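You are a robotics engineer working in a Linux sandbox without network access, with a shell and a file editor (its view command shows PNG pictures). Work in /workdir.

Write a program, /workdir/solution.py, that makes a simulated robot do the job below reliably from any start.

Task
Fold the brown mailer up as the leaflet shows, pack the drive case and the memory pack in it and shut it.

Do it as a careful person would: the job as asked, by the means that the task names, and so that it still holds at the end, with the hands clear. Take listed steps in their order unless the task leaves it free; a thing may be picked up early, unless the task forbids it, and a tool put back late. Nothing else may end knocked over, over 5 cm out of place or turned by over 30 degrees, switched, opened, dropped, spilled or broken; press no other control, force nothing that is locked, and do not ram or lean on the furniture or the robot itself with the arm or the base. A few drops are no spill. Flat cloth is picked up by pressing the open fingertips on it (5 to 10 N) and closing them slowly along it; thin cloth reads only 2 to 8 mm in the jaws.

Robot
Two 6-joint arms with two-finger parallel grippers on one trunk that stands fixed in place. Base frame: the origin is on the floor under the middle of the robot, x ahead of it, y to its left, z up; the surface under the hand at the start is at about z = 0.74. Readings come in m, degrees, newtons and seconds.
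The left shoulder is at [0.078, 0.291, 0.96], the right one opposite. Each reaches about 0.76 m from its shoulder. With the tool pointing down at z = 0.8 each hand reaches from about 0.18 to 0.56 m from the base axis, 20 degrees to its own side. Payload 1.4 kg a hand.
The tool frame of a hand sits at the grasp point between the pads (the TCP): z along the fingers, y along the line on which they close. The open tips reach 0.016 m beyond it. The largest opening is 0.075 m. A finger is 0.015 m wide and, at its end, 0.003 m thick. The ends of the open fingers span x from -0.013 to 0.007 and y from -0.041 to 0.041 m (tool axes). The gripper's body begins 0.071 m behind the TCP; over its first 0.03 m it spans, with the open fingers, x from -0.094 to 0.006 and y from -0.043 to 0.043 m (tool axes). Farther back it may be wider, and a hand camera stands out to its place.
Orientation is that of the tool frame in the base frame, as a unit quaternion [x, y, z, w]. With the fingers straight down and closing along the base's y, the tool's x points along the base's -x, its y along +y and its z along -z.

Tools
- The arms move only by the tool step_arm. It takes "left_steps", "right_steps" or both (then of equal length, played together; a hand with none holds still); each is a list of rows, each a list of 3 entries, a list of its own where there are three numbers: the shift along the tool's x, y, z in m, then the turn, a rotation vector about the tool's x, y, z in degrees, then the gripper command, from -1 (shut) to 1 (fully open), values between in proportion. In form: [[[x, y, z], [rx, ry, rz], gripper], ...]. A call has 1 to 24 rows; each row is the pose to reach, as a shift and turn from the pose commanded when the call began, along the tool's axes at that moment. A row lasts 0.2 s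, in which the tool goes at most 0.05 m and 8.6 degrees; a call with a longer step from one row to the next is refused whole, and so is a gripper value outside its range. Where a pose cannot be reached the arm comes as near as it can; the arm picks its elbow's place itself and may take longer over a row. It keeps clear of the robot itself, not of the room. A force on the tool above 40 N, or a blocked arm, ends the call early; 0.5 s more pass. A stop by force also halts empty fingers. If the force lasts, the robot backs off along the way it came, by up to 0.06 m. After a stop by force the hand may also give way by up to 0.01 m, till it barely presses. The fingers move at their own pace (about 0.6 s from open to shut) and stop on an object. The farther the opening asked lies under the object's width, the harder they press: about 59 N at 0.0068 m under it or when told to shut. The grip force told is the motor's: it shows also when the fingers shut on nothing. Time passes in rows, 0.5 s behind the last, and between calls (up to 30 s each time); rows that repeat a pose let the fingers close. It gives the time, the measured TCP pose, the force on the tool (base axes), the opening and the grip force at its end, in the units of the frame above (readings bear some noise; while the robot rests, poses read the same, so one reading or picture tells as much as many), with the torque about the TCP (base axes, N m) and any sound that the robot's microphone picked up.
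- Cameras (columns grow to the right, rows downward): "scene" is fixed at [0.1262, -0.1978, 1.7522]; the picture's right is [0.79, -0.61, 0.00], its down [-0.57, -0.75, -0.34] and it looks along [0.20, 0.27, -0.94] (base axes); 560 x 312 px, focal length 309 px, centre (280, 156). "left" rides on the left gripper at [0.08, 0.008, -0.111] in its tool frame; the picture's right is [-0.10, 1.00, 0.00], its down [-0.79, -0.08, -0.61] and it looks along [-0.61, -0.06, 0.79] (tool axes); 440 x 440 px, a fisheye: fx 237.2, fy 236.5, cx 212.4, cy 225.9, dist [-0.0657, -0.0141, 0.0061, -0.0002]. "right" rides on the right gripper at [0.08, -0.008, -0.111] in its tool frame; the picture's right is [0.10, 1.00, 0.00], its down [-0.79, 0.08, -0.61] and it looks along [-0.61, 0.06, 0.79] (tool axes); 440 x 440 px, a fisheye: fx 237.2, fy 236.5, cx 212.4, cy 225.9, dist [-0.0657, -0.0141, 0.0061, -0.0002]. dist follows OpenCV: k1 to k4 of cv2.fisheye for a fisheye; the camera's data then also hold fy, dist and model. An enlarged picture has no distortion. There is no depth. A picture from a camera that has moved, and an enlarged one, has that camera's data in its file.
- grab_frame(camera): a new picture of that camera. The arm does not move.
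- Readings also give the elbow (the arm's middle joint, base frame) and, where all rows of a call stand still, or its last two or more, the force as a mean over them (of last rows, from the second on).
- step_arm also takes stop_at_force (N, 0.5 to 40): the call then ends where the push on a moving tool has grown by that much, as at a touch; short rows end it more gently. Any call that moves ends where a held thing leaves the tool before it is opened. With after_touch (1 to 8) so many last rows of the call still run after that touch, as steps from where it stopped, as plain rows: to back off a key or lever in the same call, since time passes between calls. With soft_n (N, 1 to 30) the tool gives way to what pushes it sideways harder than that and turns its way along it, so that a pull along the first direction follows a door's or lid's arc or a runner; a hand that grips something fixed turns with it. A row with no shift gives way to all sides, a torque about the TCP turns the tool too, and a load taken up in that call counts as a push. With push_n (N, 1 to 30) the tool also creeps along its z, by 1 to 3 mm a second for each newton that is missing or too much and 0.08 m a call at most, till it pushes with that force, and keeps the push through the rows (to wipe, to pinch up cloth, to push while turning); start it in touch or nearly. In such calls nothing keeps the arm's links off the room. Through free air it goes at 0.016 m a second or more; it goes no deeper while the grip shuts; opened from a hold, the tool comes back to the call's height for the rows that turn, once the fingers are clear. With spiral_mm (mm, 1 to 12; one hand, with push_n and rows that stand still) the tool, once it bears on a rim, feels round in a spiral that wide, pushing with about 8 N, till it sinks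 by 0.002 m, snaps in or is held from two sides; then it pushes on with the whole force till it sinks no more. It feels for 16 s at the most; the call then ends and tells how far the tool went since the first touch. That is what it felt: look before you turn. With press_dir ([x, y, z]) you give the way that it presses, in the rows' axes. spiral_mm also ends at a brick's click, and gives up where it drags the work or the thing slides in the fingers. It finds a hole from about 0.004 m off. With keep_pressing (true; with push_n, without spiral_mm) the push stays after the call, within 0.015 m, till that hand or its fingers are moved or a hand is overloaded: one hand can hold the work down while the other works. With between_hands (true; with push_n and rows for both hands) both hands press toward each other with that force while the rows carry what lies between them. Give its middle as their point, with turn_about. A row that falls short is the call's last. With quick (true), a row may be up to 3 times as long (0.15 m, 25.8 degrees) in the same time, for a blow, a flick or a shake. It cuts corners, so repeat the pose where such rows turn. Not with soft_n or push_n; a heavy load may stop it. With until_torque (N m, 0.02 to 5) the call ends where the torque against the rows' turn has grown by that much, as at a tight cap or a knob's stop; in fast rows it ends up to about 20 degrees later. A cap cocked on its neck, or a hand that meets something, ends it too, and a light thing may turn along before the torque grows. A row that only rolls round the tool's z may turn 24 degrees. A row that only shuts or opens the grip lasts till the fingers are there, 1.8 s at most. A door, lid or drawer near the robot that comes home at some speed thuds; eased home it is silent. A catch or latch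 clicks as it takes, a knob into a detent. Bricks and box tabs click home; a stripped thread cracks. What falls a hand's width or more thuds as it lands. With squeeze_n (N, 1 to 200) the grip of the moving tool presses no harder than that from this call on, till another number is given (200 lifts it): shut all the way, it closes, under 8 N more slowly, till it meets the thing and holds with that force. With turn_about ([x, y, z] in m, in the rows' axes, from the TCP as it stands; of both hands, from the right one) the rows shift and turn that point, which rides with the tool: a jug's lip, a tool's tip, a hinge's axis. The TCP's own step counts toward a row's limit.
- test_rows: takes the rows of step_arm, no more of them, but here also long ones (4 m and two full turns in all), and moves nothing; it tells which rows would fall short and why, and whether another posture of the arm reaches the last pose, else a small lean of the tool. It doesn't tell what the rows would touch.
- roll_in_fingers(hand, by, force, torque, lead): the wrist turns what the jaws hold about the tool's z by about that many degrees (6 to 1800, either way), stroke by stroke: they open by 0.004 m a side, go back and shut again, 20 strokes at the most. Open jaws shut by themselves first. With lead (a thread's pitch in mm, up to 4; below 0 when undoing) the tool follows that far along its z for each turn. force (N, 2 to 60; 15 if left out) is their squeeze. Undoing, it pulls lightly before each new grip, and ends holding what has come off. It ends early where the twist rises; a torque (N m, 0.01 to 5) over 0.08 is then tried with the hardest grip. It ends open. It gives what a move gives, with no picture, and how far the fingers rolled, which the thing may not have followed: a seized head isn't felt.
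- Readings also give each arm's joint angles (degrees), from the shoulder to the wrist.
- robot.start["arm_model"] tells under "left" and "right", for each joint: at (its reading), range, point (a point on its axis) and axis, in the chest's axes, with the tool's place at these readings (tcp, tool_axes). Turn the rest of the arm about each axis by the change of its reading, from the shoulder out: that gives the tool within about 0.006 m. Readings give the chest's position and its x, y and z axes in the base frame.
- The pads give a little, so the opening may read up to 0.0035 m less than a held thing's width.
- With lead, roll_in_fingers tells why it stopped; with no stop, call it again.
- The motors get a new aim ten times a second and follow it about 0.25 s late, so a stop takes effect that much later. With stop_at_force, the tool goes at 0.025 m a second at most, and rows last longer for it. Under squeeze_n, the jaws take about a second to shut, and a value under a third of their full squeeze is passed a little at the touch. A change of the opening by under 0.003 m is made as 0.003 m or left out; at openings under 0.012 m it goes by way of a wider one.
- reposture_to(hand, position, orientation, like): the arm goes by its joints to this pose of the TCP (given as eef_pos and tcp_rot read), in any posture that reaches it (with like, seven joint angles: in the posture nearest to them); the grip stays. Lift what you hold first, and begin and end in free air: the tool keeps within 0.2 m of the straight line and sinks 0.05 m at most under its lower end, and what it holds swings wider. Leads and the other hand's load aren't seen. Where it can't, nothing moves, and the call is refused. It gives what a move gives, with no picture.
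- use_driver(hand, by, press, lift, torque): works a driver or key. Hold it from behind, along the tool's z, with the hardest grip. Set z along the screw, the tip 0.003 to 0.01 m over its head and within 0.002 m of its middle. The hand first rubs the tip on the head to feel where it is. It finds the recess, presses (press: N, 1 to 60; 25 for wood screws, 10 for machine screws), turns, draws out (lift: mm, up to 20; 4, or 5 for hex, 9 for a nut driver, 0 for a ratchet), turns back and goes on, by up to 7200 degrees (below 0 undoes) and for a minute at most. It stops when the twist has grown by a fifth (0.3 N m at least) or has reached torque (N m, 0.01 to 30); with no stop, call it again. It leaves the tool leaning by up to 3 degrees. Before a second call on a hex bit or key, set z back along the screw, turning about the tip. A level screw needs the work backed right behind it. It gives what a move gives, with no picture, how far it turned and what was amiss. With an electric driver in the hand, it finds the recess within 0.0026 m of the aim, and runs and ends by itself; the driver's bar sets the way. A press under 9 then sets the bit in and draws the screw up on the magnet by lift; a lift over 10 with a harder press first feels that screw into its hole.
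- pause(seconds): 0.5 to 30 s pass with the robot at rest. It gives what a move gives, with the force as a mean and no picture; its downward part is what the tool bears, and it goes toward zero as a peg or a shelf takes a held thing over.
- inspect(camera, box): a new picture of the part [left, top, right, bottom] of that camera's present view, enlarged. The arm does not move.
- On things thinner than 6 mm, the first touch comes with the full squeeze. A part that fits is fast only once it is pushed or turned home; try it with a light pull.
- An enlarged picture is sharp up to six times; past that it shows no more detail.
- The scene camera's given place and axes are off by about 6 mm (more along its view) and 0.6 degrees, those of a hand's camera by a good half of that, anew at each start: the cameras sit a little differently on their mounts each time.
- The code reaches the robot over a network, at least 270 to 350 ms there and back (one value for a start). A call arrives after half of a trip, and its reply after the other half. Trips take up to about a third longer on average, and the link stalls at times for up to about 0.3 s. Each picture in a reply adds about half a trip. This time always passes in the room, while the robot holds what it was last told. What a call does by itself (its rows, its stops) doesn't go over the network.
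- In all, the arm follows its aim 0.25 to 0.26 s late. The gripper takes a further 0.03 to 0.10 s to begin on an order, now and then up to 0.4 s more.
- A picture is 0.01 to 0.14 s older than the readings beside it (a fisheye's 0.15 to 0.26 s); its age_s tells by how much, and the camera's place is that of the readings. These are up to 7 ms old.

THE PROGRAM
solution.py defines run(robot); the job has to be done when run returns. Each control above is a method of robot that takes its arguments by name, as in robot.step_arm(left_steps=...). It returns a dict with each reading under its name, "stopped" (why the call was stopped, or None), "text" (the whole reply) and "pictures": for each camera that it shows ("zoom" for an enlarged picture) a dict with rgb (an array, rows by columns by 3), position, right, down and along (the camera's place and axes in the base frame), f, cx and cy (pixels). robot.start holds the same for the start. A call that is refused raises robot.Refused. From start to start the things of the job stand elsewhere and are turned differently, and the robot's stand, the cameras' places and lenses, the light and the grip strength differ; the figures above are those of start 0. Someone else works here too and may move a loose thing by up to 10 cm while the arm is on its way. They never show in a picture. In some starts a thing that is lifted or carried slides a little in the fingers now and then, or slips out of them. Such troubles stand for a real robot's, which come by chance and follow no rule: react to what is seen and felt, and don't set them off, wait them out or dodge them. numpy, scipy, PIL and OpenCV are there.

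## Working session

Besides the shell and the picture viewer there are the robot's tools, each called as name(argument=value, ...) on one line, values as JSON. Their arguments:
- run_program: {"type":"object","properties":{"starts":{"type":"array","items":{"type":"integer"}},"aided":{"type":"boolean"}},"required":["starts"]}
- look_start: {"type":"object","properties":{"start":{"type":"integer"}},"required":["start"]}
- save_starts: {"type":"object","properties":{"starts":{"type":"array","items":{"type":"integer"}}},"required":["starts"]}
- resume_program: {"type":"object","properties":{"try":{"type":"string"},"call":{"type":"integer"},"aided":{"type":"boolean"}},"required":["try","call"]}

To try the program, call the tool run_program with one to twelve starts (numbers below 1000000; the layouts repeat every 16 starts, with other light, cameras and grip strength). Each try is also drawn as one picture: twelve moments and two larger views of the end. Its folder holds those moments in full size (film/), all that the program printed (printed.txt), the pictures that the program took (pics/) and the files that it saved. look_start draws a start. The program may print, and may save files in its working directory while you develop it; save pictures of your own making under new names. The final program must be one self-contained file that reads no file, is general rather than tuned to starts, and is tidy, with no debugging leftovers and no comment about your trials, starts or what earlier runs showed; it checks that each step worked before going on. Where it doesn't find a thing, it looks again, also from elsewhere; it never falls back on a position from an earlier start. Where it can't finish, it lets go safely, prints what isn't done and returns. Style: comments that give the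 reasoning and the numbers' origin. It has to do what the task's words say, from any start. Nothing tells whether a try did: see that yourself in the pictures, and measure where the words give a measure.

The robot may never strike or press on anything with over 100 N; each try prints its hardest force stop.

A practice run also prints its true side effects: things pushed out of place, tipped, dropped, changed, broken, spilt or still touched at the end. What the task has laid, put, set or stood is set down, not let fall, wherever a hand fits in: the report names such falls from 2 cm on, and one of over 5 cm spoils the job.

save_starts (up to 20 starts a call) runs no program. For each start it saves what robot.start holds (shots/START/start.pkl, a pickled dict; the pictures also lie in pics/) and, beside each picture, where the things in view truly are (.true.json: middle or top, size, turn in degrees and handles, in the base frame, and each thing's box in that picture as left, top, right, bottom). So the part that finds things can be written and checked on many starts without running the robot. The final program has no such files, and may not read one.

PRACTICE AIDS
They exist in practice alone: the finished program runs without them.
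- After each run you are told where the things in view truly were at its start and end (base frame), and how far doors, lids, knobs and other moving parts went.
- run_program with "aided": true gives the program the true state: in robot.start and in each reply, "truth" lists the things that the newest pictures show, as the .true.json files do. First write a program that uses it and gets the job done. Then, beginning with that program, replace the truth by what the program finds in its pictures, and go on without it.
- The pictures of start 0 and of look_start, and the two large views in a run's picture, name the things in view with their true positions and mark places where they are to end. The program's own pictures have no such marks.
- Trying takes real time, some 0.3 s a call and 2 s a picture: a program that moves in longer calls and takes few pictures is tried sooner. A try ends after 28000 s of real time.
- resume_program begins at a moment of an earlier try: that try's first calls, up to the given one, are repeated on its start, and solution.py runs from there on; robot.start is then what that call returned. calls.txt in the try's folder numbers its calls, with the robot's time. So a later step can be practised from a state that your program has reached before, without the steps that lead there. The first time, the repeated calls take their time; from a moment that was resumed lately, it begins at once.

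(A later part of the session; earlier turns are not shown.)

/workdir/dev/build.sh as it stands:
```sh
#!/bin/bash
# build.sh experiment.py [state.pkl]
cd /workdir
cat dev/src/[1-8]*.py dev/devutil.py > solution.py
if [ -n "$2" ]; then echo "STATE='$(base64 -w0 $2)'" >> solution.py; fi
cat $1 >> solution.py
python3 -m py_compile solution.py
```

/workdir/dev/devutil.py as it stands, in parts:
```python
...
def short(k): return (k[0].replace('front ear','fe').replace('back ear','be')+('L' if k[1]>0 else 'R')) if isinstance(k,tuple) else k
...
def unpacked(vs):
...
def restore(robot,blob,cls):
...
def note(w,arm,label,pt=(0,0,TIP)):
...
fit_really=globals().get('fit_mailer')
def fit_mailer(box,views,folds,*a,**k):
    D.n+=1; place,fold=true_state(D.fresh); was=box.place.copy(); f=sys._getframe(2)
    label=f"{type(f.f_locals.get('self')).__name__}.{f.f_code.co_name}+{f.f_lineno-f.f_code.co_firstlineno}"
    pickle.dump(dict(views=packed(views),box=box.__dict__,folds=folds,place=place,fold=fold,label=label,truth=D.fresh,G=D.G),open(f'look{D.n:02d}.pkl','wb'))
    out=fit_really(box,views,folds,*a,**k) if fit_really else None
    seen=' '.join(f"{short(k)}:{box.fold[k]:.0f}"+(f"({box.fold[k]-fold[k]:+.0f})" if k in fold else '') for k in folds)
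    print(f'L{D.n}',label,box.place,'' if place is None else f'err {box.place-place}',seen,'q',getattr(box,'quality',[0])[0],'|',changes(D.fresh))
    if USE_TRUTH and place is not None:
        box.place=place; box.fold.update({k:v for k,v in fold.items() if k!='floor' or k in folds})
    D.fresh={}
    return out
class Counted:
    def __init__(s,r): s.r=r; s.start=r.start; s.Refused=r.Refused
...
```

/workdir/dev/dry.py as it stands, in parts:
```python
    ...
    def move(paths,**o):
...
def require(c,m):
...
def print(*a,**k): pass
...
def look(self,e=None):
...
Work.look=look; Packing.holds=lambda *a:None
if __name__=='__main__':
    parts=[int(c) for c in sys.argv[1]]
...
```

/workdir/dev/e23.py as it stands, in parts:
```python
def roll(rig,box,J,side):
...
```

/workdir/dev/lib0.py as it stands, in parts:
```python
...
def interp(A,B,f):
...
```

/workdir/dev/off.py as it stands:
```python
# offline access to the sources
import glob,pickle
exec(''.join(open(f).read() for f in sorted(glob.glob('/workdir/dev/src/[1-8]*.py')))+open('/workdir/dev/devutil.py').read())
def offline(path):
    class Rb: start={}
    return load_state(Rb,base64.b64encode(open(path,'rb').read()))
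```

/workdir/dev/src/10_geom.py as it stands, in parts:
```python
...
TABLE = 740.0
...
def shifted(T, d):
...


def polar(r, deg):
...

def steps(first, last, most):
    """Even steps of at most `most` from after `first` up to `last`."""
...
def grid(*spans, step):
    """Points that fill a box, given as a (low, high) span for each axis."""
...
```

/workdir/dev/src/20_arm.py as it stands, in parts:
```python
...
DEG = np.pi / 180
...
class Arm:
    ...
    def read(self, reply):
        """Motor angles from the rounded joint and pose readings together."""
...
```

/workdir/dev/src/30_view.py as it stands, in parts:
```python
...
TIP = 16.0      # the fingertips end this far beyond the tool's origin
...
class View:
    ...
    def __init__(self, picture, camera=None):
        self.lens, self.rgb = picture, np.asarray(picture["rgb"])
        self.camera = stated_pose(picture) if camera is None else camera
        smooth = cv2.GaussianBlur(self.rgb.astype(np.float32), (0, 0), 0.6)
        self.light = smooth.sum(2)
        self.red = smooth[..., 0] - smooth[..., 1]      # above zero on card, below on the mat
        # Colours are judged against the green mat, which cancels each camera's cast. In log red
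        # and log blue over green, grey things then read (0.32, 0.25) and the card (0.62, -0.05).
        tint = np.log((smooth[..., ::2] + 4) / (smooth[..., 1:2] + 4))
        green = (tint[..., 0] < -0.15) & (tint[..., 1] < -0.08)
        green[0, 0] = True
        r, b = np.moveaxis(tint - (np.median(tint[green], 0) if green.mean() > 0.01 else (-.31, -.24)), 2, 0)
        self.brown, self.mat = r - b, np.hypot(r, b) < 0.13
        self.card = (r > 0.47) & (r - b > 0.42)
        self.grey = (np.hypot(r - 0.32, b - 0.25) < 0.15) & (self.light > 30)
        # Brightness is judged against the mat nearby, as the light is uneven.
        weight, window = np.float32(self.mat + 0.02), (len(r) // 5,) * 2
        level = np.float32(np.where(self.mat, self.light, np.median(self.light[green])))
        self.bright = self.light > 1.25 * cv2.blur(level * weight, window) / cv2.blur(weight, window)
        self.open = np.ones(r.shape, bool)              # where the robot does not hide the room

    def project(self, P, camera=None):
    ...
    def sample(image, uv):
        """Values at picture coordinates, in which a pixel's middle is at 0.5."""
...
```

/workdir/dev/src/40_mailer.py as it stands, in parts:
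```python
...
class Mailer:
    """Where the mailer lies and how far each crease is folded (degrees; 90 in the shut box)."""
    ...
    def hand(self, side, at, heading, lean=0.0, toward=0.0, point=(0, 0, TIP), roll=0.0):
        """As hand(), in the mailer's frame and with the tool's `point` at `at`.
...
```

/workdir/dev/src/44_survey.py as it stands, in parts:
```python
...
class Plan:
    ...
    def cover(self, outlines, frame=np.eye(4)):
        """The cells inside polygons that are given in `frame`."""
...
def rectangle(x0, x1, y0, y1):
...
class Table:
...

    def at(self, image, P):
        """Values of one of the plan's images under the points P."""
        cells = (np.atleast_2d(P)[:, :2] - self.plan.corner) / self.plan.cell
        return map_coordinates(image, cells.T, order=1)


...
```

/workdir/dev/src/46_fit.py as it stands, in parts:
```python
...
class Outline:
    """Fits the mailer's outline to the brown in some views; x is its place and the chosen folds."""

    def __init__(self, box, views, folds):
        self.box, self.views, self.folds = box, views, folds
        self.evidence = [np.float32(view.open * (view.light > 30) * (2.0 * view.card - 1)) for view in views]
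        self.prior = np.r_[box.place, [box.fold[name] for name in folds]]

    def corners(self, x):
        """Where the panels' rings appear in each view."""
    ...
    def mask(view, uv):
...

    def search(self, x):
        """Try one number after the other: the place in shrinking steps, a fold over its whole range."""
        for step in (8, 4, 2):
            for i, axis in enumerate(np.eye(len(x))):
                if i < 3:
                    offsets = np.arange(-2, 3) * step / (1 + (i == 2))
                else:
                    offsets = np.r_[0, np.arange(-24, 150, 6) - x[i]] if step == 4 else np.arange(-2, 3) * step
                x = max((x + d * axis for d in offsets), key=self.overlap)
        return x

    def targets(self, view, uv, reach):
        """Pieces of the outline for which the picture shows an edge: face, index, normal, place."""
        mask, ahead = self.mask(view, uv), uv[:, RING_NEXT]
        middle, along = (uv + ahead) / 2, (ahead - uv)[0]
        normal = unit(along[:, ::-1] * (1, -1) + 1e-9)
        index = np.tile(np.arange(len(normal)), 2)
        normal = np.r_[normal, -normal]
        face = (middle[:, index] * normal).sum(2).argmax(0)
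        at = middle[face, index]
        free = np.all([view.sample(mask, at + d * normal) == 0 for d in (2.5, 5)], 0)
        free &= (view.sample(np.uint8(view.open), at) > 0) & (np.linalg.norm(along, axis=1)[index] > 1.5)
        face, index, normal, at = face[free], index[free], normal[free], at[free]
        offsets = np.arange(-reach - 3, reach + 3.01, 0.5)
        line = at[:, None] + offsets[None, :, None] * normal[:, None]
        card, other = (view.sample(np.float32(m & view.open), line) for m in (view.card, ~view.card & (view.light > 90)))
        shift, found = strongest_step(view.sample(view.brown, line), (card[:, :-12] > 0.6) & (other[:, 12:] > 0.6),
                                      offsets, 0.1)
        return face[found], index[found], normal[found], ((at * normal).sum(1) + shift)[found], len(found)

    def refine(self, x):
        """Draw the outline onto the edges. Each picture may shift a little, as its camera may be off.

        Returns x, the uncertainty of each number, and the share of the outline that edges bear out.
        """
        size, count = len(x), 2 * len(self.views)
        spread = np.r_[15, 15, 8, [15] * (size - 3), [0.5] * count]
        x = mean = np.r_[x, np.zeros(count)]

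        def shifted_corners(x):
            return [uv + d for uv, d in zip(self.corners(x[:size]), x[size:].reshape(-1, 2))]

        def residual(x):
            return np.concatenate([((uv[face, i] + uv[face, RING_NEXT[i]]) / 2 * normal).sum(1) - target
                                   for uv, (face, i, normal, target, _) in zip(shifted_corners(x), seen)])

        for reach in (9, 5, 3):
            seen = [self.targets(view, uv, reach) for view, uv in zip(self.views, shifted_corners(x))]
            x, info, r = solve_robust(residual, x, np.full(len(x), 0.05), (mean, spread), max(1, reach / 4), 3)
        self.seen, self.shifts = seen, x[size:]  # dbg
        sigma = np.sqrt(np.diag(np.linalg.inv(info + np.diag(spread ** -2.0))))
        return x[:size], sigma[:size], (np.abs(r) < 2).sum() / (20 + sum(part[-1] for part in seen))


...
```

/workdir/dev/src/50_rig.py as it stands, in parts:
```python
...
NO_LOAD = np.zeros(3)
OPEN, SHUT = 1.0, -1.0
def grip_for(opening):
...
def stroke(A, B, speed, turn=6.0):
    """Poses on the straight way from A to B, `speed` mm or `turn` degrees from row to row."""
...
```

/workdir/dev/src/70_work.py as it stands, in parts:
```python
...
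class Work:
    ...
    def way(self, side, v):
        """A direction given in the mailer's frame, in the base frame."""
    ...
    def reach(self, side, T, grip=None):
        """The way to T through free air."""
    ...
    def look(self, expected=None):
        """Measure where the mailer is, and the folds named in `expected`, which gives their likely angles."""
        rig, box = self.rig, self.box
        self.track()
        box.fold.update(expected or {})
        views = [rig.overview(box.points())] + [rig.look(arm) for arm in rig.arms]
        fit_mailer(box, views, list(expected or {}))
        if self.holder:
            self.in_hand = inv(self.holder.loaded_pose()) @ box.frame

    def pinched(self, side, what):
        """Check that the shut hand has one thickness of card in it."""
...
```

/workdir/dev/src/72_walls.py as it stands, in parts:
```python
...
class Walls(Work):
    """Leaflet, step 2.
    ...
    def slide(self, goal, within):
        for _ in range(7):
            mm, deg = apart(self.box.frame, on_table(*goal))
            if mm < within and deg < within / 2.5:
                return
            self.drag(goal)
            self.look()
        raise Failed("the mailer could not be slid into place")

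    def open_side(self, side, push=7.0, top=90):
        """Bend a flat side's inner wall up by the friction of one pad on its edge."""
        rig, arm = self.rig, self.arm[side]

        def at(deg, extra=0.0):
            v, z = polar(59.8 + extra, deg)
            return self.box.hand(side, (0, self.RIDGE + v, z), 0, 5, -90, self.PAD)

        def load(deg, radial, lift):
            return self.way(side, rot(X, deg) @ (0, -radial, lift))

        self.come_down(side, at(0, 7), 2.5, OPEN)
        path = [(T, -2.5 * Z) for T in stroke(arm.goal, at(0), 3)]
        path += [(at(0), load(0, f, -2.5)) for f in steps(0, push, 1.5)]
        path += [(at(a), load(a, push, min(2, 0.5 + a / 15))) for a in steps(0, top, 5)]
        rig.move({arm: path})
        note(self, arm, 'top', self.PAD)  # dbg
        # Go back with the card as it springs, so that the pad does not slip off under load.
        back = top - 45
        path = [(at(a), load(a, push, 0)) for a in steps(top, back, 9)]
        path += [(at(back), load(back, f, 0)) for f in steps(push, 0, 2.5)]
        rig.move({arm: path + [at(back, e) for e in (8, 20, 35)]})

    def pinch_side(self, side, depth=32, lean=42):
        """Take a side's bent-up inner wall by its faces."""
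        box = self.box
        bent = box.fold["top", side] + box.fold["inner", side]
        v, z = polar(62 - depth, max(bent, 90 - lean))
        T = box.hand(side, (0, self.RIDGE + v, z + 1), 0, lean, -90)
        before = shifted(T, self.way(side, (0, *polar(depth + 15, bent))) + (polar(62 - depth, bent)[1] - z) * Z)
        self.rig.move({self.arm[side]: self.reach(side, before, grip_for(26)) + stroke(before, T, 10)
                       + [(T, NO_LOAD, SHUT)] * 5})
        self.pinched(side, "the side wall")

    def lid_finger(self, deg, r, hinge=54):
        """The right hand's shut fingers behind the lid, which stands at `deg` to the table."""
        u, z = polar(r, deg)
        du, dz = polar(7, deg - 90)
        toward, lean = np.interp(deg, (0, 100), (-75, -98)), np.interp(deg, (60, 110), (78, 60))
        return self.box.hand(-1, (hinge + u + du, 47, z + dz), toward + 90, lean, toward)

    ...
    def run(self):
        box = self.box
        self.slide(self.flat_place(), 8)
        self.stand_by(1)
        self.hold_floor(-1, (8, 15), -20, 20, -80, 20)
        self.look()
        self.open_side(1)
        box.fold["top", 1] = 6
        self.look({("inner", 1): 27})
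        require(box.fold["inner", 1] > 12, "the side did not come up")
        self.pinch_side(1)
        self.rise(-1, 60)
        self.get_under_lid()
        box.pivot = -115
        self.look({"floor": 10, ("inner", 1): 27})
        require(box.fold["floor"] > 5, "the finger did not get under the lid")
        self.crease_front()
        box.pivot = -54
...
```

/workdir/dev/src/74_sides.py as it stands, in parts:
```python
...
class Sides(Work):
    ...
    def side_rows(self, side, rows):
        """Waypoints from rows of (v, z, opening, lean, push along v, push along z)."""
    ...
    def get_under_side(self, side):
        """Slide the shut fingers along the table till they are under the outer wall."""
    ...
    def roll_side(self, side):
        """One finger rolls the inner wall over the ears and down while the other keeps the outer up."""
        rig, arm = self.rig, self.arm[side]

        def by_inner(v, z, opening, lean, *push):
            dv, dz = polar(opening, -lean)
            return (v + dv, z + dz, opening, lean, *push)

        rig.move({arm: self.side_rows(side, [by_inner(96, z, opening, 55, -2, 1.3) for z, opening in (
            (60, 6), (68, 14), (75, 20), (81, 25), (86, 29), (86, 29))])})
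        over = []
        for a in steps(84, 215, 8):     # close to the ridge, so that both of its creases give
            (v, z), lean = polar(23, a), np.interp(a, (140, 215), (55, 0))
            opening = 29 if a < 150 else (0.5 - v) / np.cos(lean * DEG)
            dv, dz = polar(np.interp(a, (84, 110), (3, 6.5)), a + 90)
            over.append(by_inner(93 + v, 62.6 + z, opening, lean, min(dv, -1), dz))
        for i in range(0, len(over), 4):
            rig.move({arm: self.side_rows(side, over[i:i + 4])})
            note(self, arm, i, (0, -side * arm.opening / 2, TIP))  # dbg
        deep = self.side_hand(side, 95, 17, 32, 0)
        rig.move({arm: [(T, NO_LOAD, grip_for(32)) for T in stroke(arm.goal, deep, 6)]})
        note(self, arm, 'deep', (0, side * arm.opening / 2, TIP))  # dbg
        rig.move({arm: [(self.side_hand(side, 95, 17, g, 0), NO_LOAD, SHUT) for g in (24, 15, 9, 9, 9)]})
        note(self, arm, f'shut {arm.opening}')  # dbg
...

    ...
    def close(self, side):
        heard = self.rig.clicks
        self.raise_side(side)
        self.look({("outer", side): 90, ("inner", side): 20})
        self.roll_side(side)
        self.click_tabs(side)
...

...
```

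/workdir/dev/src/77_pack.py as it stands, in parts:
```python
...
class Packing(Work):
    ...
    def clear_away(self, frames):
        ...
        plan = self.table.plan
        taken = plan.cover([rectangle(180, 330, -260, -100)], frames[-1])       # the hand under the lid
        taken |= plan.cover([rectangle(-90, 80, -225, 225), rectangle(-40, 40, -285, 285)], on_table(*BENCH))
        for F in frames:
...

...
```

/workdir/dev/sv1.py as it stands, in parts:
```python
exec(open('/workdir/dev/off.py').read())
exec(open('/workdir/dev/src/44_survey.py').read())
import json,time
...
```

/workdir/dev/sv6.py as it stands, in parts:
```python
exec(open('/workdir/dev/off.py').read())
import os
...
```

```bash
cd /workdir
python3 - <<'EOF'
p='dev/src/74_sides.py'; s=open(p).read()
old=s[s.index("        rig.move({arm: self.side_rows(side, [by_inner(96, z"):s.index("        deep = self.side_hand")]
new='''        first = 86 + 0.65 * (self.box.fold["top", side] + self.box.fold["inner", side])
        v, z = polar(19, first)
        rig.move({arm: self.side_rows(side, [by_inner(*row, 55, -2, lift) for *row, lift in (
            (96, 60, 6, 1.3), (96, 68, 14, 1.3), (95, 74, 22, 1.3), (93 + v, 62.6 + z, 30, 1), (93 + v, 62.6 + z, 30, 0.5))])})
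        note(self, arm, 'up', (0, -side * arm.opening / 2, TIP))  # dbg
        over = []
        for a in steps(first, 215, 7):
            r, lean = np.interp(a, (first, 180), (19, 24)), np.interp(a, (120, 160, 215), (55, 40, 0))
            v, z = polar(r, a)
            opening = max(30 * (a < 170), (np.interp(a, (160, 190), (7, 0.5)) - v) / np.cos(lean * DEG))
            dv, dz = polar(np.interp(a - first, (0, 25), (2.5, 160 / r)), a + 78)
            over.append(by_inner(93 + v, 62.6 + z, opening, lean, min(dv, -1), dz))
        for i in range(0, len(over), 3):
            rig.move({arm: self.side_rows(side, over[i:i + 3])})
            note(self, arm, i, (0, -side * arm.opening / 2, TIP))  # dbg
'''
s=s.replace(old,new); open(p,'w').write(s)
EOF
cat > dev/x4.py <<'EOF'
USE_TRUTH=True
def run_really(robot):
    w=restore(robot,STATE,Sides); w.get_under_side(1); w.close(1)
EOF
dev/build.sh dev/x4.py runs/075_start8/ears.pkl
```

```text
(no output)
```

resume_program(try="075_start8", call=169, aided=true)

```text
start 8: the program ran to its end; ended at 400 s after 23 calls; force stops 0; side effects: mailer front is still touched; mailer left side is still touched; mailer left inner is still touched; picture: runs/079_start8/film.png
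truly, at the start (base frame, m): brown mailer middle [0.458, -0.07, 0.741], turned -81.0 degrees; drive case middle [0.533, 0.308, 0.748], turned 57.0 degrees; brown mailer inside top [0.462, -0.069, 0.743], turned -81.0 degrees; memory pack middle [0.542, -0.396, 0.748], turned 146.0 degrees; brown mailer right inner wall middle [0.489, -0.258, 0.741], turned to 0.0 degrees (shut 90.0, open 0.0); brown mailer right front ear middle [0.394, -0.195, 0.741], turned to -0.0 degrees (shut 90.0, open 0.0); brown mailer right wall top middle [0.484, -0.226, 0.741], turned to 0.0 degrees (shut 90.0, open 0.0); brown mailer left inner wall middle [0.427, 0.119, 0.741], turned to 0.0 degrees (shut 90.0, open 0.0)
truly, at the end (base frame, m): brown mailer middle [0.418, -0.001, 0.742], turned -90.0 degrees; drive case middle [0.533, 0.308, 0.748], turned 57.0 degrees; brown mailer inside top [0.422, -0.001, 0.743], turned -90.0 degrees; memory pack middle [0.542, -0.396, 0.748], turned 146.0 degrees; brown mailer left outer wall middle [0.419, 0.092, 0.772], turned to 90.4 degrees (shut 90.0, open 0.0); brown mailer left inner wall middle [0.419, 0.086, 0.776], turned to 118.8 degrees (shut 90.0, open 0.0); brown mailer left wall top middle [0.419, 0.089, 0.804], turned to 60.9 degrees (shut 90.0, open 0.0); brown mailer right front ear middle [0.359, -0.114, 0.771], turned to -12.2 degrees (shut 90.0, open 0.0); brown mailer left back ear middle [0.452, 0.089, 0.773], turned to 89.8 degrees (shut 90.0, open 0.0); brown mailer front wall middle [0.365, 0.0, 0.772], turned to 90.4 degrees (shut 90.0, open 0.0); brown mailer right outer wall middle [0.418, -0.125, 0.742], turned to 0.3 degrees (shut 90.0, open 0.0); brown mailer right wall top middle [0.417, -0.159, 0.742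], turned to 0.9 degrees (shut 90.0, open 0.0); brown mailer back wall middle [0.475, -0.001, 0.772], turned to 85.0 degrees (shut 90.0, open 0.0); brown mailer right back ear middle [0.478, -0.115, 0.77], turned to -10.0 degrees (shut 90.0, open 0.0); brown mailer left lid wing middle [0.481, 0.103, 0.855], turned to 1.5 degrees (shut 90.0, open 0.0); brown mailer right lid wing middle [0.48, -0.106, 0.855], turned to 0.0 degrees (shut 90.0, open 0.0)
truly, parts that move: brown mailer right inner wall turns from 90 (shut) to 0 (open) degrees: 0 at the start, 0 to 1.1 on the way, 0.9 at the end; brown mailer right front ear turns from 90 (shut) to 0 (open) degrees: -0 at the start, -26.6 to 0.1 on the way, -12.2 at the end; brown mailer right wall top turns from 90 (shut) to 0 (open) degrees: 0 at the start, 0 to 1.1 on the way, 0.9 at the end; brown mailer left inner wall turns from 90 (shut) to 0 (open) degrees: 0 at the start, 0 to 133.9 on the way, 118.8 at the end; brown mailer right outer wall turns from 90 (shut) to 0 (open) degrees: -0 at the start, -0 to 0.6 on the way, 0.3 at the end; brown mailer front wall turns from 90 (shut) to 0 (open) degrees: 0 at the start, 0 to 145.9 on the way, 90.4 at the end; brown mailer right back ear turns from 90 (shut) to 0 (open) degrees: 0 at the start, -23.2 to 0 on the way, -10 at the end; brown mailer left wall top turns from 90 (shut) to 0 (open) degrees: 0 at the start, 0 to 61.4 on the way, 60.9 at the end
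L1 Sides.close+3 [421.   -4.7  -0.3] err [ 1.2 -0.3  0.3] outerL:90(+2) innerL:27(-3) q 0.66 | front=90 back=85 feL=89 beL=89 outerL=89 topL=4 innerL=30 feR=-12 beR=-10
   up [-29.3  84.4  83.4] [ 0.  1. -0.] 
   0 [-30.2  75.4  79.8] [ 2.  2. -1.] topL=13 innerL=48
   3 [-31.6  69.2  74.2] [1. 5. 3.] topL=19 innerL=63
   6 [-32.7  66.8  65.1] [-2.  0.  3.] innerL=87
   9 [-32.6  71.4  48.9] [-1.  1.  2.] innerL=122
   12 [-31.6  72.8  41.6] [-1.  1.  3.] topL=21 innerL=130
   15 [-30.1  74.8  38.8] [-0.  0. -1.] topL=23 innerL=134
   deep [-20.   93.9  21.3] [0. 1. 2.] topL=21 innerL=130
   shut 8.1 [-19.7  88.6  19.7] [ 1. -2. -1.] topL=56 innerL=123
   1 [-18.7  89.3  23. ] [-2.  1. 22.] topL=60 innerL=119
   2 [-18.   90.1  23.1] [-1. -1. 22.] 
   4 [-19.4  90.   22.3] [-2. -0. 21.] 
   6 [-19.4  89.3  22.6] [-2.  1. 22.] 
   9 [-19.7  90.3  21.9] [-2.  2. 21.] 
FAILED the tabs did not click ['close']
```

```bash
cd /workdir
python3 - <<'EOF'
p='dev/src/74_sides.py'; s=open(p).read()
s=s.replace("polar(19, first)","polar(17, first)").replace("(first, 180), (19, 24)","(first, 180), (17, 22)").replace("160 / r)), a + 78)","150 / r)), a + 88)")
open(p,'w').write(s)
p='dev/src/72_walls.py'; s=open(p).read()
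old=s[s.index("    def pinch_side(self"):s.index("    def lid_finger")]
new='''    def pinch_side(self, side, lean=56):
        """Take a side's bent-up inner wall by its faces; the lower finger skims the table."""
        v, z = polar(30, 90 - lean)
        T = self.box.hand(side, (0, self.RIDGE + v, z + 1), 0, lean, -90)
        before = shifted(T, self.way(side, (0, 42, -3)))
        over = shifted(before, 30 * Z)
        self.rig.move({self.arm[side]: self.reach(side, over, grip_for(26)) + stroke(over, before, 8)
                       + stroke(before, T, 8) + [(T, NO_LOAD, SHUT)] * 5})
        self.pinched(side, "the side wall")

'''
s=s.replace(old,new).replace("push=7.0, top=90","top, push=7.0").replace("back = top - 45","back = top - 36").replace("for _ in range(7):","for _ in range(12):")
s=s.replace('''        self.open_side(1)
        box.fold["top", 1] = 6
        self.look({("inner", 1): 27})
        require(box.fold["inner", 1] > 12,''','''        self.open_side(1, 56)
        box.fold["top", 1] = 4
        self.look({("inner", 1): 14})
        require(box.fold["inner", 1] > 6,''').replace('("inner", 1): 27','("inner", 1): 17')
open(p,'w').write(s)
p='dev/src/74_sides.py'; s=open(p).read()
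s=s.replace('("inner", 1): 27','("inner", 1): 17').replace('''{("outer", side): 90, ("inner", side): 20}''','''{("outer", side): 90}'''); open(p,'w').write(s)
p='dev/src/77_pack.py'; s=open(p).read()
s=s.replace("taken = plan.cover([rectangle(180, 330, -260, -100)], frames[-1])       # the hand under the lid","taken = plan.cover([rectangle(180, 330, -260, -100), rectangle(-10, 45, 200, 270)], frames[-1])"); open(p,'w').write(s)
EOF
cat > dev/ft.py <<'EOF'
# ft.py mode glob : refit the dumped looks; mode a = all views, h = hand cameras only
exec(open('/workdir/dev/off.py').read())
import sys,time
from multiprocessing import Pool
def load(f):
    d=pickle.load(open(f,'rb')); b=Mailer((0,0,0)); b.__dict__.update(d['box']); return d,b,unpacked(d['views'])
def one(f):
    d,b,views=load(f); t=time.time()
    if d['place'] is None: return None
    try: fit_really(b,views[sys.argv[1]=='h':],d['folds'])
    except Failed: pass
    e={k:b.fold[k]-d['fold'][k] for k in d['folds'] if k in d['fold']}
    return f,d['label'],b.place-d['place'],e,b.quality,time.time()-t,d['folds']
if __name__=='__main__':
    cv2.setNumThreads(1)
    R=[r for r in Pool(2).map(one,sorted(sum((glob.glob(f'/workdir/runs/{g}.pkl') for g in sys.argv[2:]),[]))) if r]
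    for f,l,e,ef,q,t,folds in R:
        if np.abs(e*(1,1,2)).max()>2.8 or any(abs(x)>4.5 for x in ef.values()) or q[0]<0.45:
            print(f[14:-4].replace('_start','/').replace('look',''),l,e,' '.join(f'{short(k)}:{x:+.0f}~{q[1][3+folds.index(k)]:.1f}' for k,x in ef.items()),'q',q[0])
    print(len(R),'median abs',np.median(np.abs([r[2] for r in R]),0),'95%',np.percentile(np.abs([r[2] for r in R]),95,0),'time',np.mean([r[5] for r in R]).round(1))
EOF
export OMP_NUM_THREADS=1 OPENBLAS_NUM_THREADS=1; python3 dev/ft.py a '075*/look*'; echo; python3 dev/ft.py h '075*/look*'
```

```text
075/0/05 Walls.run+14 [ 1.3 -2.9  0.2] floor:+1~0.1 innerL:-2~0.4 q 0.77
075/0/06 Walls.run+18 [ 2.  -0.4  0.4] floor:-2~0.1 front:-6~0.9 q 0.71
075/0/23 Sides.close+3 [ 0.2 -0.4  0.2] outerR:+1~0.7 innerR:+19~15.0 q 0.84
075/0/26 Packing.run+20 [ -54.  -122.8   -4.3]  q 0.03
075/2/01 Walls.slide+6 [-3.  -1.  -0.6]  q 0.5
075/2/02 Walls.slide+6 [-16.2   3.8  -4. ]  q 0.21
075/2/03 Walls.slide+6 [-2.2  1.4 -0.5]  q 0.42
075/2/04 Walls.slide+6 [-25.1   6.6  -8.2]  q 0.09
075/8/05 Walls.run+14 [ 1.6 -0.3  0.1] floor:+0~0.1 innerL:+4~0.6 q 0.44
075/8/06 Walls.run+18 [2.5 0.7 0.2] floor:-2~0.1 front:-2~2.6 q 0.39
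075/8/09 Walls.run+32 [-0.9 -0.1 -0.2] front:+0~0.3 feL:+8~0.5 feR:+2~15.0 q 0.63
075/8/12 Sides.run+4 [-0.7 -0.4 -0.3] front:-73~0.8 q 0.39
075/8/13 Sides.run+8 [-1.7  0.3 -0.4] front:-62~2.0 back:-0~0.1 q 0.51
68 median abs [1.  0.4 0.2] 95% [2.8 2.7 0.7] time 0.2

075/0/14 Sides.ears+3 [-0.2 -0.6 -0. ] beL:+6~4.5 back:-0~0.1 q 0.76
075/0/23 Sides.close+3 [ 0.2 -0.4  0.3] outerR:+3~1.9 innerR:+19~15.0 q 0.79
075/0/26 Packing.run+20 [ -54.3 -140.7   15.6]  q 0.0
075/2/01 Walls.slide+6 [-4.3 -0.5 -1. ]  q 0.49
075/2/02 Walls.slide+6 [-18.8   4.3  -4.8]  q 0.25
075/2/04 Walls.slide+6 [-25.4   5.9  -8.1]  q 0.11
075/7/06 Walls.run+18 [2.  6.4 0.8] floor:+90~12.6 front:+104~12.7 q 0.12
075/7/15 Sides.ears+3 [-0.5  0.6 -0. ] beL:+6~4.9 back:-0~0.1 q 0.77
075/7/18 Sides.close+3 [-0.2 -0.1  0.9] outerL:+3~1.8 innerL:-8~3.9 q 0.72
075/8/01 Walls.slide+6 [-11.3   2.5  -2.9]  q 0.27
075/8/05 Walls.run+14 [-5.5 -0.8 -2.2] floor:+1~0.1 innerL:+1~0.5 q 0.22
075/8/06 Walls.run+18 [ 6.3  0.8 -2. ] floor:+100~8.6 front:+10~15.0 q 0.02
075/8/08 Walls.run+30 [-2.9  0.4 -0.5] front:+0~0.4 q 0.59
075/8/09 Walls.run+32 [ -5.1 -25.3   0. ] front:+0~0.5 feL:+9~0.5 feR:+2~15.0 q 0.29
075/8/12 Sides.run+4 [-25.   -7.   -6.6] front:-75~0.8 q 0.13
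075/8/13 Sides.run+8 [-1.7  0.7 -0.4] front:-62~2.0 back:-0~0.3 q 0.42
68 median abs [1.  0.5 0.2] 95% [16.2  6.2  4.1] time 0.2
```

```bash
cd /workdir && cat > dev/fv.py <<'EOF'
# fv.py run/start/n ... : picture + classes + true outline (cyan) and fitted (red)
exec(open('/workdir/dev/off.py').read())
import sys
rows=[]; cls='-c' in sys.argv; hands='-h' in sys.argv
for a in [a for a in sys.argv[1:] if a[0]!='-']:
    r,s,n=a.split('/'); d=pickle.load(open(f'/workdir/runs/{r}_start{s}/look{n}.pkl','rb')); b=Mailer((0,0,0)); b.__dict__.update(d['box']); views=unpacked(d['views'])[hands:]
    t=Mailer(b.place if d['place'] is None else d['place']); t.pivot=b.pivot; t.fold.update(b.fold); t.fold.update({k:v for k,v in d['fold'].items() if k!='floor' or k in d['folds']})
    try: fit_really(b,views,d['folds'])
    except Failed: pass
    tiles=[]
    for v in views:
        img=v.rgb[...,::-1].copy()
        for bx,c in ((t,(255,255,0)),(b,(0,0,255))):
            o=Outline(bx,[v],[]); m=o.mask(v,o.corners(o.prior)[0])
            cv2.drawContours(img,cv2.findContours(m,cv2.RETR_LIST,cv2.CHAIN_APPROX_NONE)[0],-1,c,1)
        cl=np.full(v.rgb.shape,60,np.uint8); cl[v.mat]=(0,120,0); cl[v.grey]=(200,200,200); cl[v.card]=(0,140,250); cl[~v.open]//=2
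        for im in (img,cl)[:1+cls]: tiles.append(cv2.resize(im,(int(im.shape[1]*330/im.shape[0]),330)))
    rows.append(np.hstack(tiles))
W=max(r.shape[1] for r in rows); cv2.imwrite('/workdir/pics/m.png',np.vstack([np.pad(r,((0,0),(0,W-r.shape[1]),(0,0))) for r in rows]))
EOF
python3 dev/fv.py -c -h 075/8/12 075/8/06 075/7/06
```

```text
(no output)
```

View /workdir/pics/m.png

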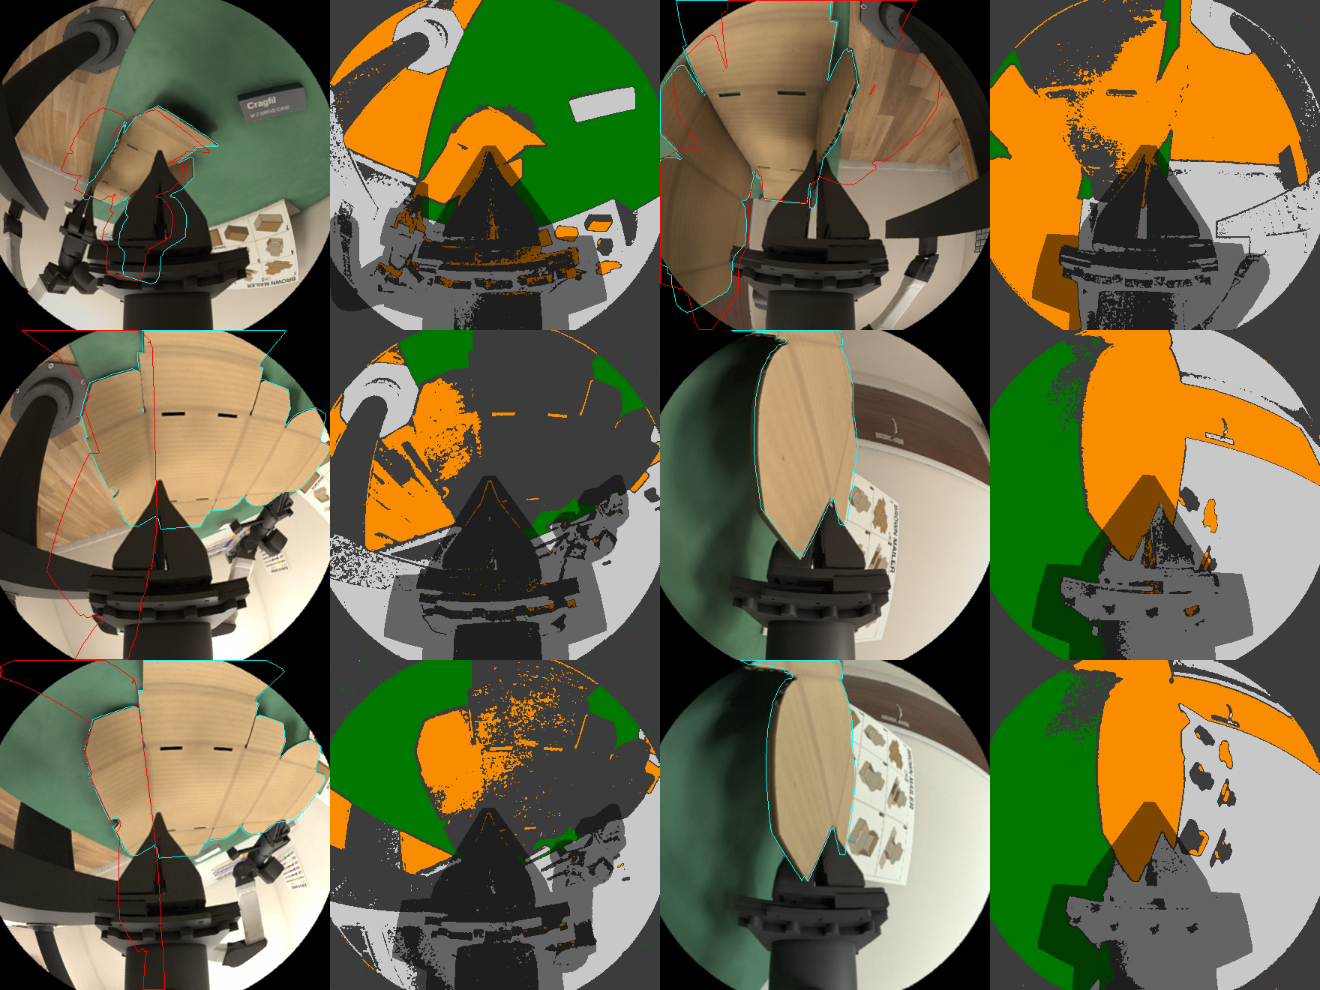

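```bash
cd /workdir && cat > dev/col2.py <<'EOF'
exec(open('/workdir/dev/off.py').read())
import sys
C=[];G=[]
for f in sorted(sum((glob.glob(f'/workdir/runs/{g}.pkl') for g in sys.argv[1:]),[])):
    d=pickle.load(open(f,'rb'))
    if d['place'] is None: continue
    t=Mailer(d['place']); t.pivot=d['box']['pivot']; t.fold.update(d['box']['fold']); t.fold.update({k:v for k,v in d['fold'].items() if k!='floor' or k in d['folds']})
    for i,v in enumerate(unpacked(d['views'])):
        o=Outline(t,[v],[]); m=o.mask(v,o.corners(o.prior)[0])
        sm=cv2.GaussianBlur(v.rgb.astype(np.float32),(0,0),0.6); tint=np.log((sm[...,::2]+4)/(sm[...,1:2]+4)); green=(tint[...,0]<-0.15)&(tint[...,1]<-0.08)
        ref=np.median(tint[green],0) if green.mean()>0.01 else np.array((-.31,-.24)); r,b=np.moveaxis(tint-ref,2,0)
        ins=(cv2.erode(m,np.ones((9,9)))>0)&v.open&(v.light>60); out=(cv2.dilate(m,np.ones((9,9)))==0)&v.grey&(v.light>250)&v.open
        if ins.sum()>500: C.append([*ref,*np.percentile(r[ins],(5,50)),*np.percentile((r-b)[ins],(5,50))])
        if out.sum()>500: G.append([*np.percentile(r[out],(50,95)),*np.percentile((r-b)[out],(50,95))])
np.set_printoptions(precision=2)
print('mat r,b | card r5 r50 | brown5 brown50');print(np.percentile(C,(0,2,10,50,90,100),0)); print('grey r50 r95 | brown50 brown95'); print(np.percentile(G,(0,10,50,90,100),0))
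EOF
python3 dev/col2.py '075*/look*'
```

```text
mat r,b | card r5 r50 | brown5 brown50
[[-0.39 -0.29  0.36  0.45  0.19  0.53]
 [-0.38 -0.28  0.44  0.47  0.47  0.55]
 [-0.37 -0.28  0.47  0.48  0.53  0.56]
 [-0.31 -0.24  0.48  0.5   0.54  0.58]
 [-0.26 -0.16  0.5   0.52  0.57  0.62]
 [-0.25 -0.15  0.52  0.55  0.62  0.71]]
grey r50 r95 | brown50 brown95
[[0.3  0.33 0.06 0.18]
 [0.32 0.34 0.14 0.2 ]
 [0.35 0.38 0.21 0.25]
 [0.38 0.4  0.25 0.27]
 [0.4  0.41 0.26 0.28]]
```

```bash
cd /workdir && python3 - <<'EOF'
p='dev/src/30_view.py'; s=open(p).read()
s=s.replace("grey things then read (0.32, 0.25) and the card (0.62, -0.05)","grey things then read (0.33, 0.2) and the card (0.5, -0.08)")
s=s.replace("(r > 0.47) & (r - b > 0.42)","(r > 0.33) & (r - b > 0.4)").replace("np.hypot(r - 0.32, b - 0.25) < 0.15","np.hypot(r - 0.33, b - 0.2) < 0.17")
open(p,'w').write(s)
p='dev/src/44_survey.py'; s=open(p).read()
s=s.replace('''    def at(self, image, P):''','''    def behind(self, view):
        """Where the view has the mat for its background."""
        rim = max(cv2.findContours(np.uint8(self.inside > 6), cv2.RETR_EXTERNAL, cv2.CHAIN_APPROX_NONE)[0], key=len)
        xy, mask = self.plan.xy[rim[:, 0, 1], rim[:, 0, 0]], np.zeros(view.open.shape, np.uint8)
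        cv2.fillPoly(mask, [np.int32(view.project(np.c_[xy, np.full(len(xy), TABLE)]).clip(-9e3, 9e3))], 1)
        cv2.fillConvexPoly(mask, cv2.convexHull(np.int32(view.project(self.points).clip(-9e3, 9e3))), 0)
        return mask > 0

    def at(self, image, P):''')
open(p,'w').write(s)
p='dev/src/46_fit.py'; s=open(p).read()
s=s.replace('''    def __init__(self, box, views, folds):
        self.box, self.views, self.folds = box, views, folds
        self.evidence = [np.float32(view.open * (view.light > 30) * (2.0 * view.card - 1)) for view in views]
''','''    def __init__(self, box, views, folds, table):
        self.box, self.views, self.folds = box, views, folds
        # The floor and the leaflet's drawings are brown too, so brown counts only against the mat.
        self.evidence = [np.float32(view.open * (view.light > 30) * np.where(view.card, table.behind(view), -1))
                         for view in views]
''')
old=s[s.index("    def search(self, x)"):s.index("    def targets(")]
new='''    def search(self, x):
        """Try one number after the other: the place in shrinking steps, a fold once over its whole range."""
        for step in (8, 8, 6, 4, 3, 2):
            for i, axis in enumerate(np.eye(len(x))):
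                if i < 3:
                    offsets = np.arange(-2, 3) * step / (1 + (i == 2))
                else:
                    offsets = np.r_[0, np.arange(-24, 150, 6) - x[i]] if step == 4 else np.arange(-2, 3) * step
                x = max((x + d * axis for d in offsets), key=self.overlap)
        return x

    def search_widely(self):
        """For a mailer that has slipped or been moved: by up to 120 mm and 30 degrees."""
        shifts = grid((-120, 120), (-120, 120), (-60, 60), step=20) * (1, 1, 0.5)
        return self.search(max(self.prior + np.pad(shifts, ((0, 0), (0, len(self.folds)))), key=self.overlap))

'''
s=s.replace(old,new)
s=s.replace("def targets(self, view, uv, reach):","def targets(self, view, evidence, uv, reach):")
s=s.replace("free &= (view.sample(np.uint8(view.open), at) > 0) & (np.linalg.norm(along, axis=1)[index] > 1.5)","free &= (view.sample(evidence, at + 4 * normal) != 0) & (np.linalg.norm(along, axis=1)[index] > 1.5)")
s=s.replace("seen = [self.targets(view, uv, reach) for view, uv in zip(self.views, shifted_corners(x))]","seen = [self.targets(*each, reach) for each in zip(self.views, self.evidence, shifted_corners(x))]")
old=s[s.index("def fit_mailer("):]
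new='''def fit_mailer(box, views, folds, table):
    """Set the mailer's place and the named folds from pictures; returns the folds' uncertainties."""
    outline = Outline(box, views, folds, table)
    fits = [outline.refine(outline.search(outline.prior))]
    if fits[0][2] < 0.6:        # of a right outline, 0.7 to 0.95 is borne out
        fits += [outline.refine(outline.prior), outline.refine(outline.search_widely())]
    x, sigma, share = max(fits, key=lambda fit: fit[2])
    box.quality = (round(share, 2), sigma)  # dbg
    require(share > 0.3, "the mailer was not recognised")
    box.place = x[:3]
    box.fold.update(zip(folds, x[3:]))
    return dict(zip(folds, sigma[3:]))


'''
s=s.replace(old,new); open(p,'w').write(s)
p='dev/src/70_work.py'; s=open(p).read()
s=s.replace("fit_mailer(box, views, list(expected or {}))","fit_mailer(box, views, list(expected or {}), self.table)"); open(p,'w').write(s)
p='dev/off.py'; s=open(p).read()
s=s[:s.index("def offline")]+'''import os,functools
def offline(path,cls=Work): return restore(None,base64.b64encode(open(path,'rb').read()),cls)
@functools.cache
def table_of(start): return offline(sorted(glob.glob(f'/workdir/runs/*_start{start}/Walls.pkl'))[-1]).table
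'''
open(p,'w').write(s)
p='dev/ft.py'; s=open(p).read(); s=s.replace("d['folds'])\n    except","d['folds'],table_of(f.split('_start')[1].split('/')[0]))\n    except").replace("q[0]<0.45","q[0]<0.55"); open(p,'w').write(s)
p='dev/fv.py'; s=open(p).read(); s=s.replace("d['folds'])\n    except","d['folds'],table_of(s))\n    except").replace("Outline(bx,[v],[])","Outline(bx,[v],[],table_of(s))"); open(p,'w').write(s)
p='dev/devutil.py'; s=open(p).read()
s=s.replace("    out=fit_really(box,views,folds,*a,**k) if fit_really else None\n","""    try: out=fit_really(box,views,folds,*a,**k)
    except Failed:
        print('NOT RECOGNISED',box.quality[0]); out=dict.fromkeys(folds,0)
        if not USE_TRUTH: raise
"""); open(p,'w').write(s)
EOF
export OMP_NUM_THREADS=1 OPENBLAS_NUM_THREADS=1; python3 dev/ft.py a '075*/look*'; echo; python3 dev/ft.py h '075*/look*'
```

```text
075/0/05 Walls.run+14 [ 1.  -2.8  0.2] floor:+1~0.1 innerL:-2~0.5 q 0.83
075/0/06 Walls.run+18 [1.8 0.4 0.4] floor:-1~0.1 front:-5~0.8 q 0.82
075/0/23 Sides.close+3 [ 0.2 -0.4  0.2] outerR:+1~0.8 innerR:+19~15.0 q 0.91
075/0/26 Packing.run+20 [5.7 4.  3.6]  q 0.75
075/7/16 Sides.ears+3 [ 0.1  1.  -0.1] feL:+7~10.6 back:-0~0.1 q 0.85
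075/8/06 Walls.run+18 [ 3.6 -0.   0.1] floor:-2~0.1 front:-12~2.5 q 0.76
075/8/14 Sides.ears+3 [-1.1 -0.6  0.1] beL:+5~3.1 back:+0~0.1 q 0.85
68 median abs [1.  0.4 0.2] 95% [2.2 2.2 0.5] time 0.4

075/0/14 Sides.ears+3 [-0.1 -0.5 -0. ] beL:+6~4.6 back:-0~0.1 q 0.86
075/0/23 Sides.close+3 [ 0.2 -0.4  0.3] outerR:+3~1.9 innerR:+19~15.0 q 0.88
075/0/26 Packing.run+20 [6.7 3.8 3.9]  q 0.59
075/7/15 Sides.ears+3 [-0.6  0.6 -0. ] beL:+6~4.8 back:-0~0.1 q 0.87
075/7/16 Sides.ears+3 [ 0.3  1.1 -0.2] feL:+5~10.7 back:+0~0.1 q 0.78
075/7/18 Sides.close+3 [-0.2 -0.   0.9] outerL:+3~1.7 innerL:-8~3.8 q 0.83
075/8/05 Walls.run+14 [-4.7  0.9 -1.7] floor:+0~0.1 innerL:+3~0.5 q 0.36
075/8/06 Walls.run+18 [4.  0.1 0.1] floor:-2~0.1 front:-12~3.0 q 0.63
075/8/08 Walls.run+30 [-3.1  0.7 -0.6] front:+0~0.4 q 0.86
075/8/14 Sides.ears+3 [-1.1 -0.5  0.1] beL:+5~4.7 back:-0~0.1 q 0.82
68 median abs [1.  0.4 0.2] 95% [2.9 2.1 0.6] time 0.3
```

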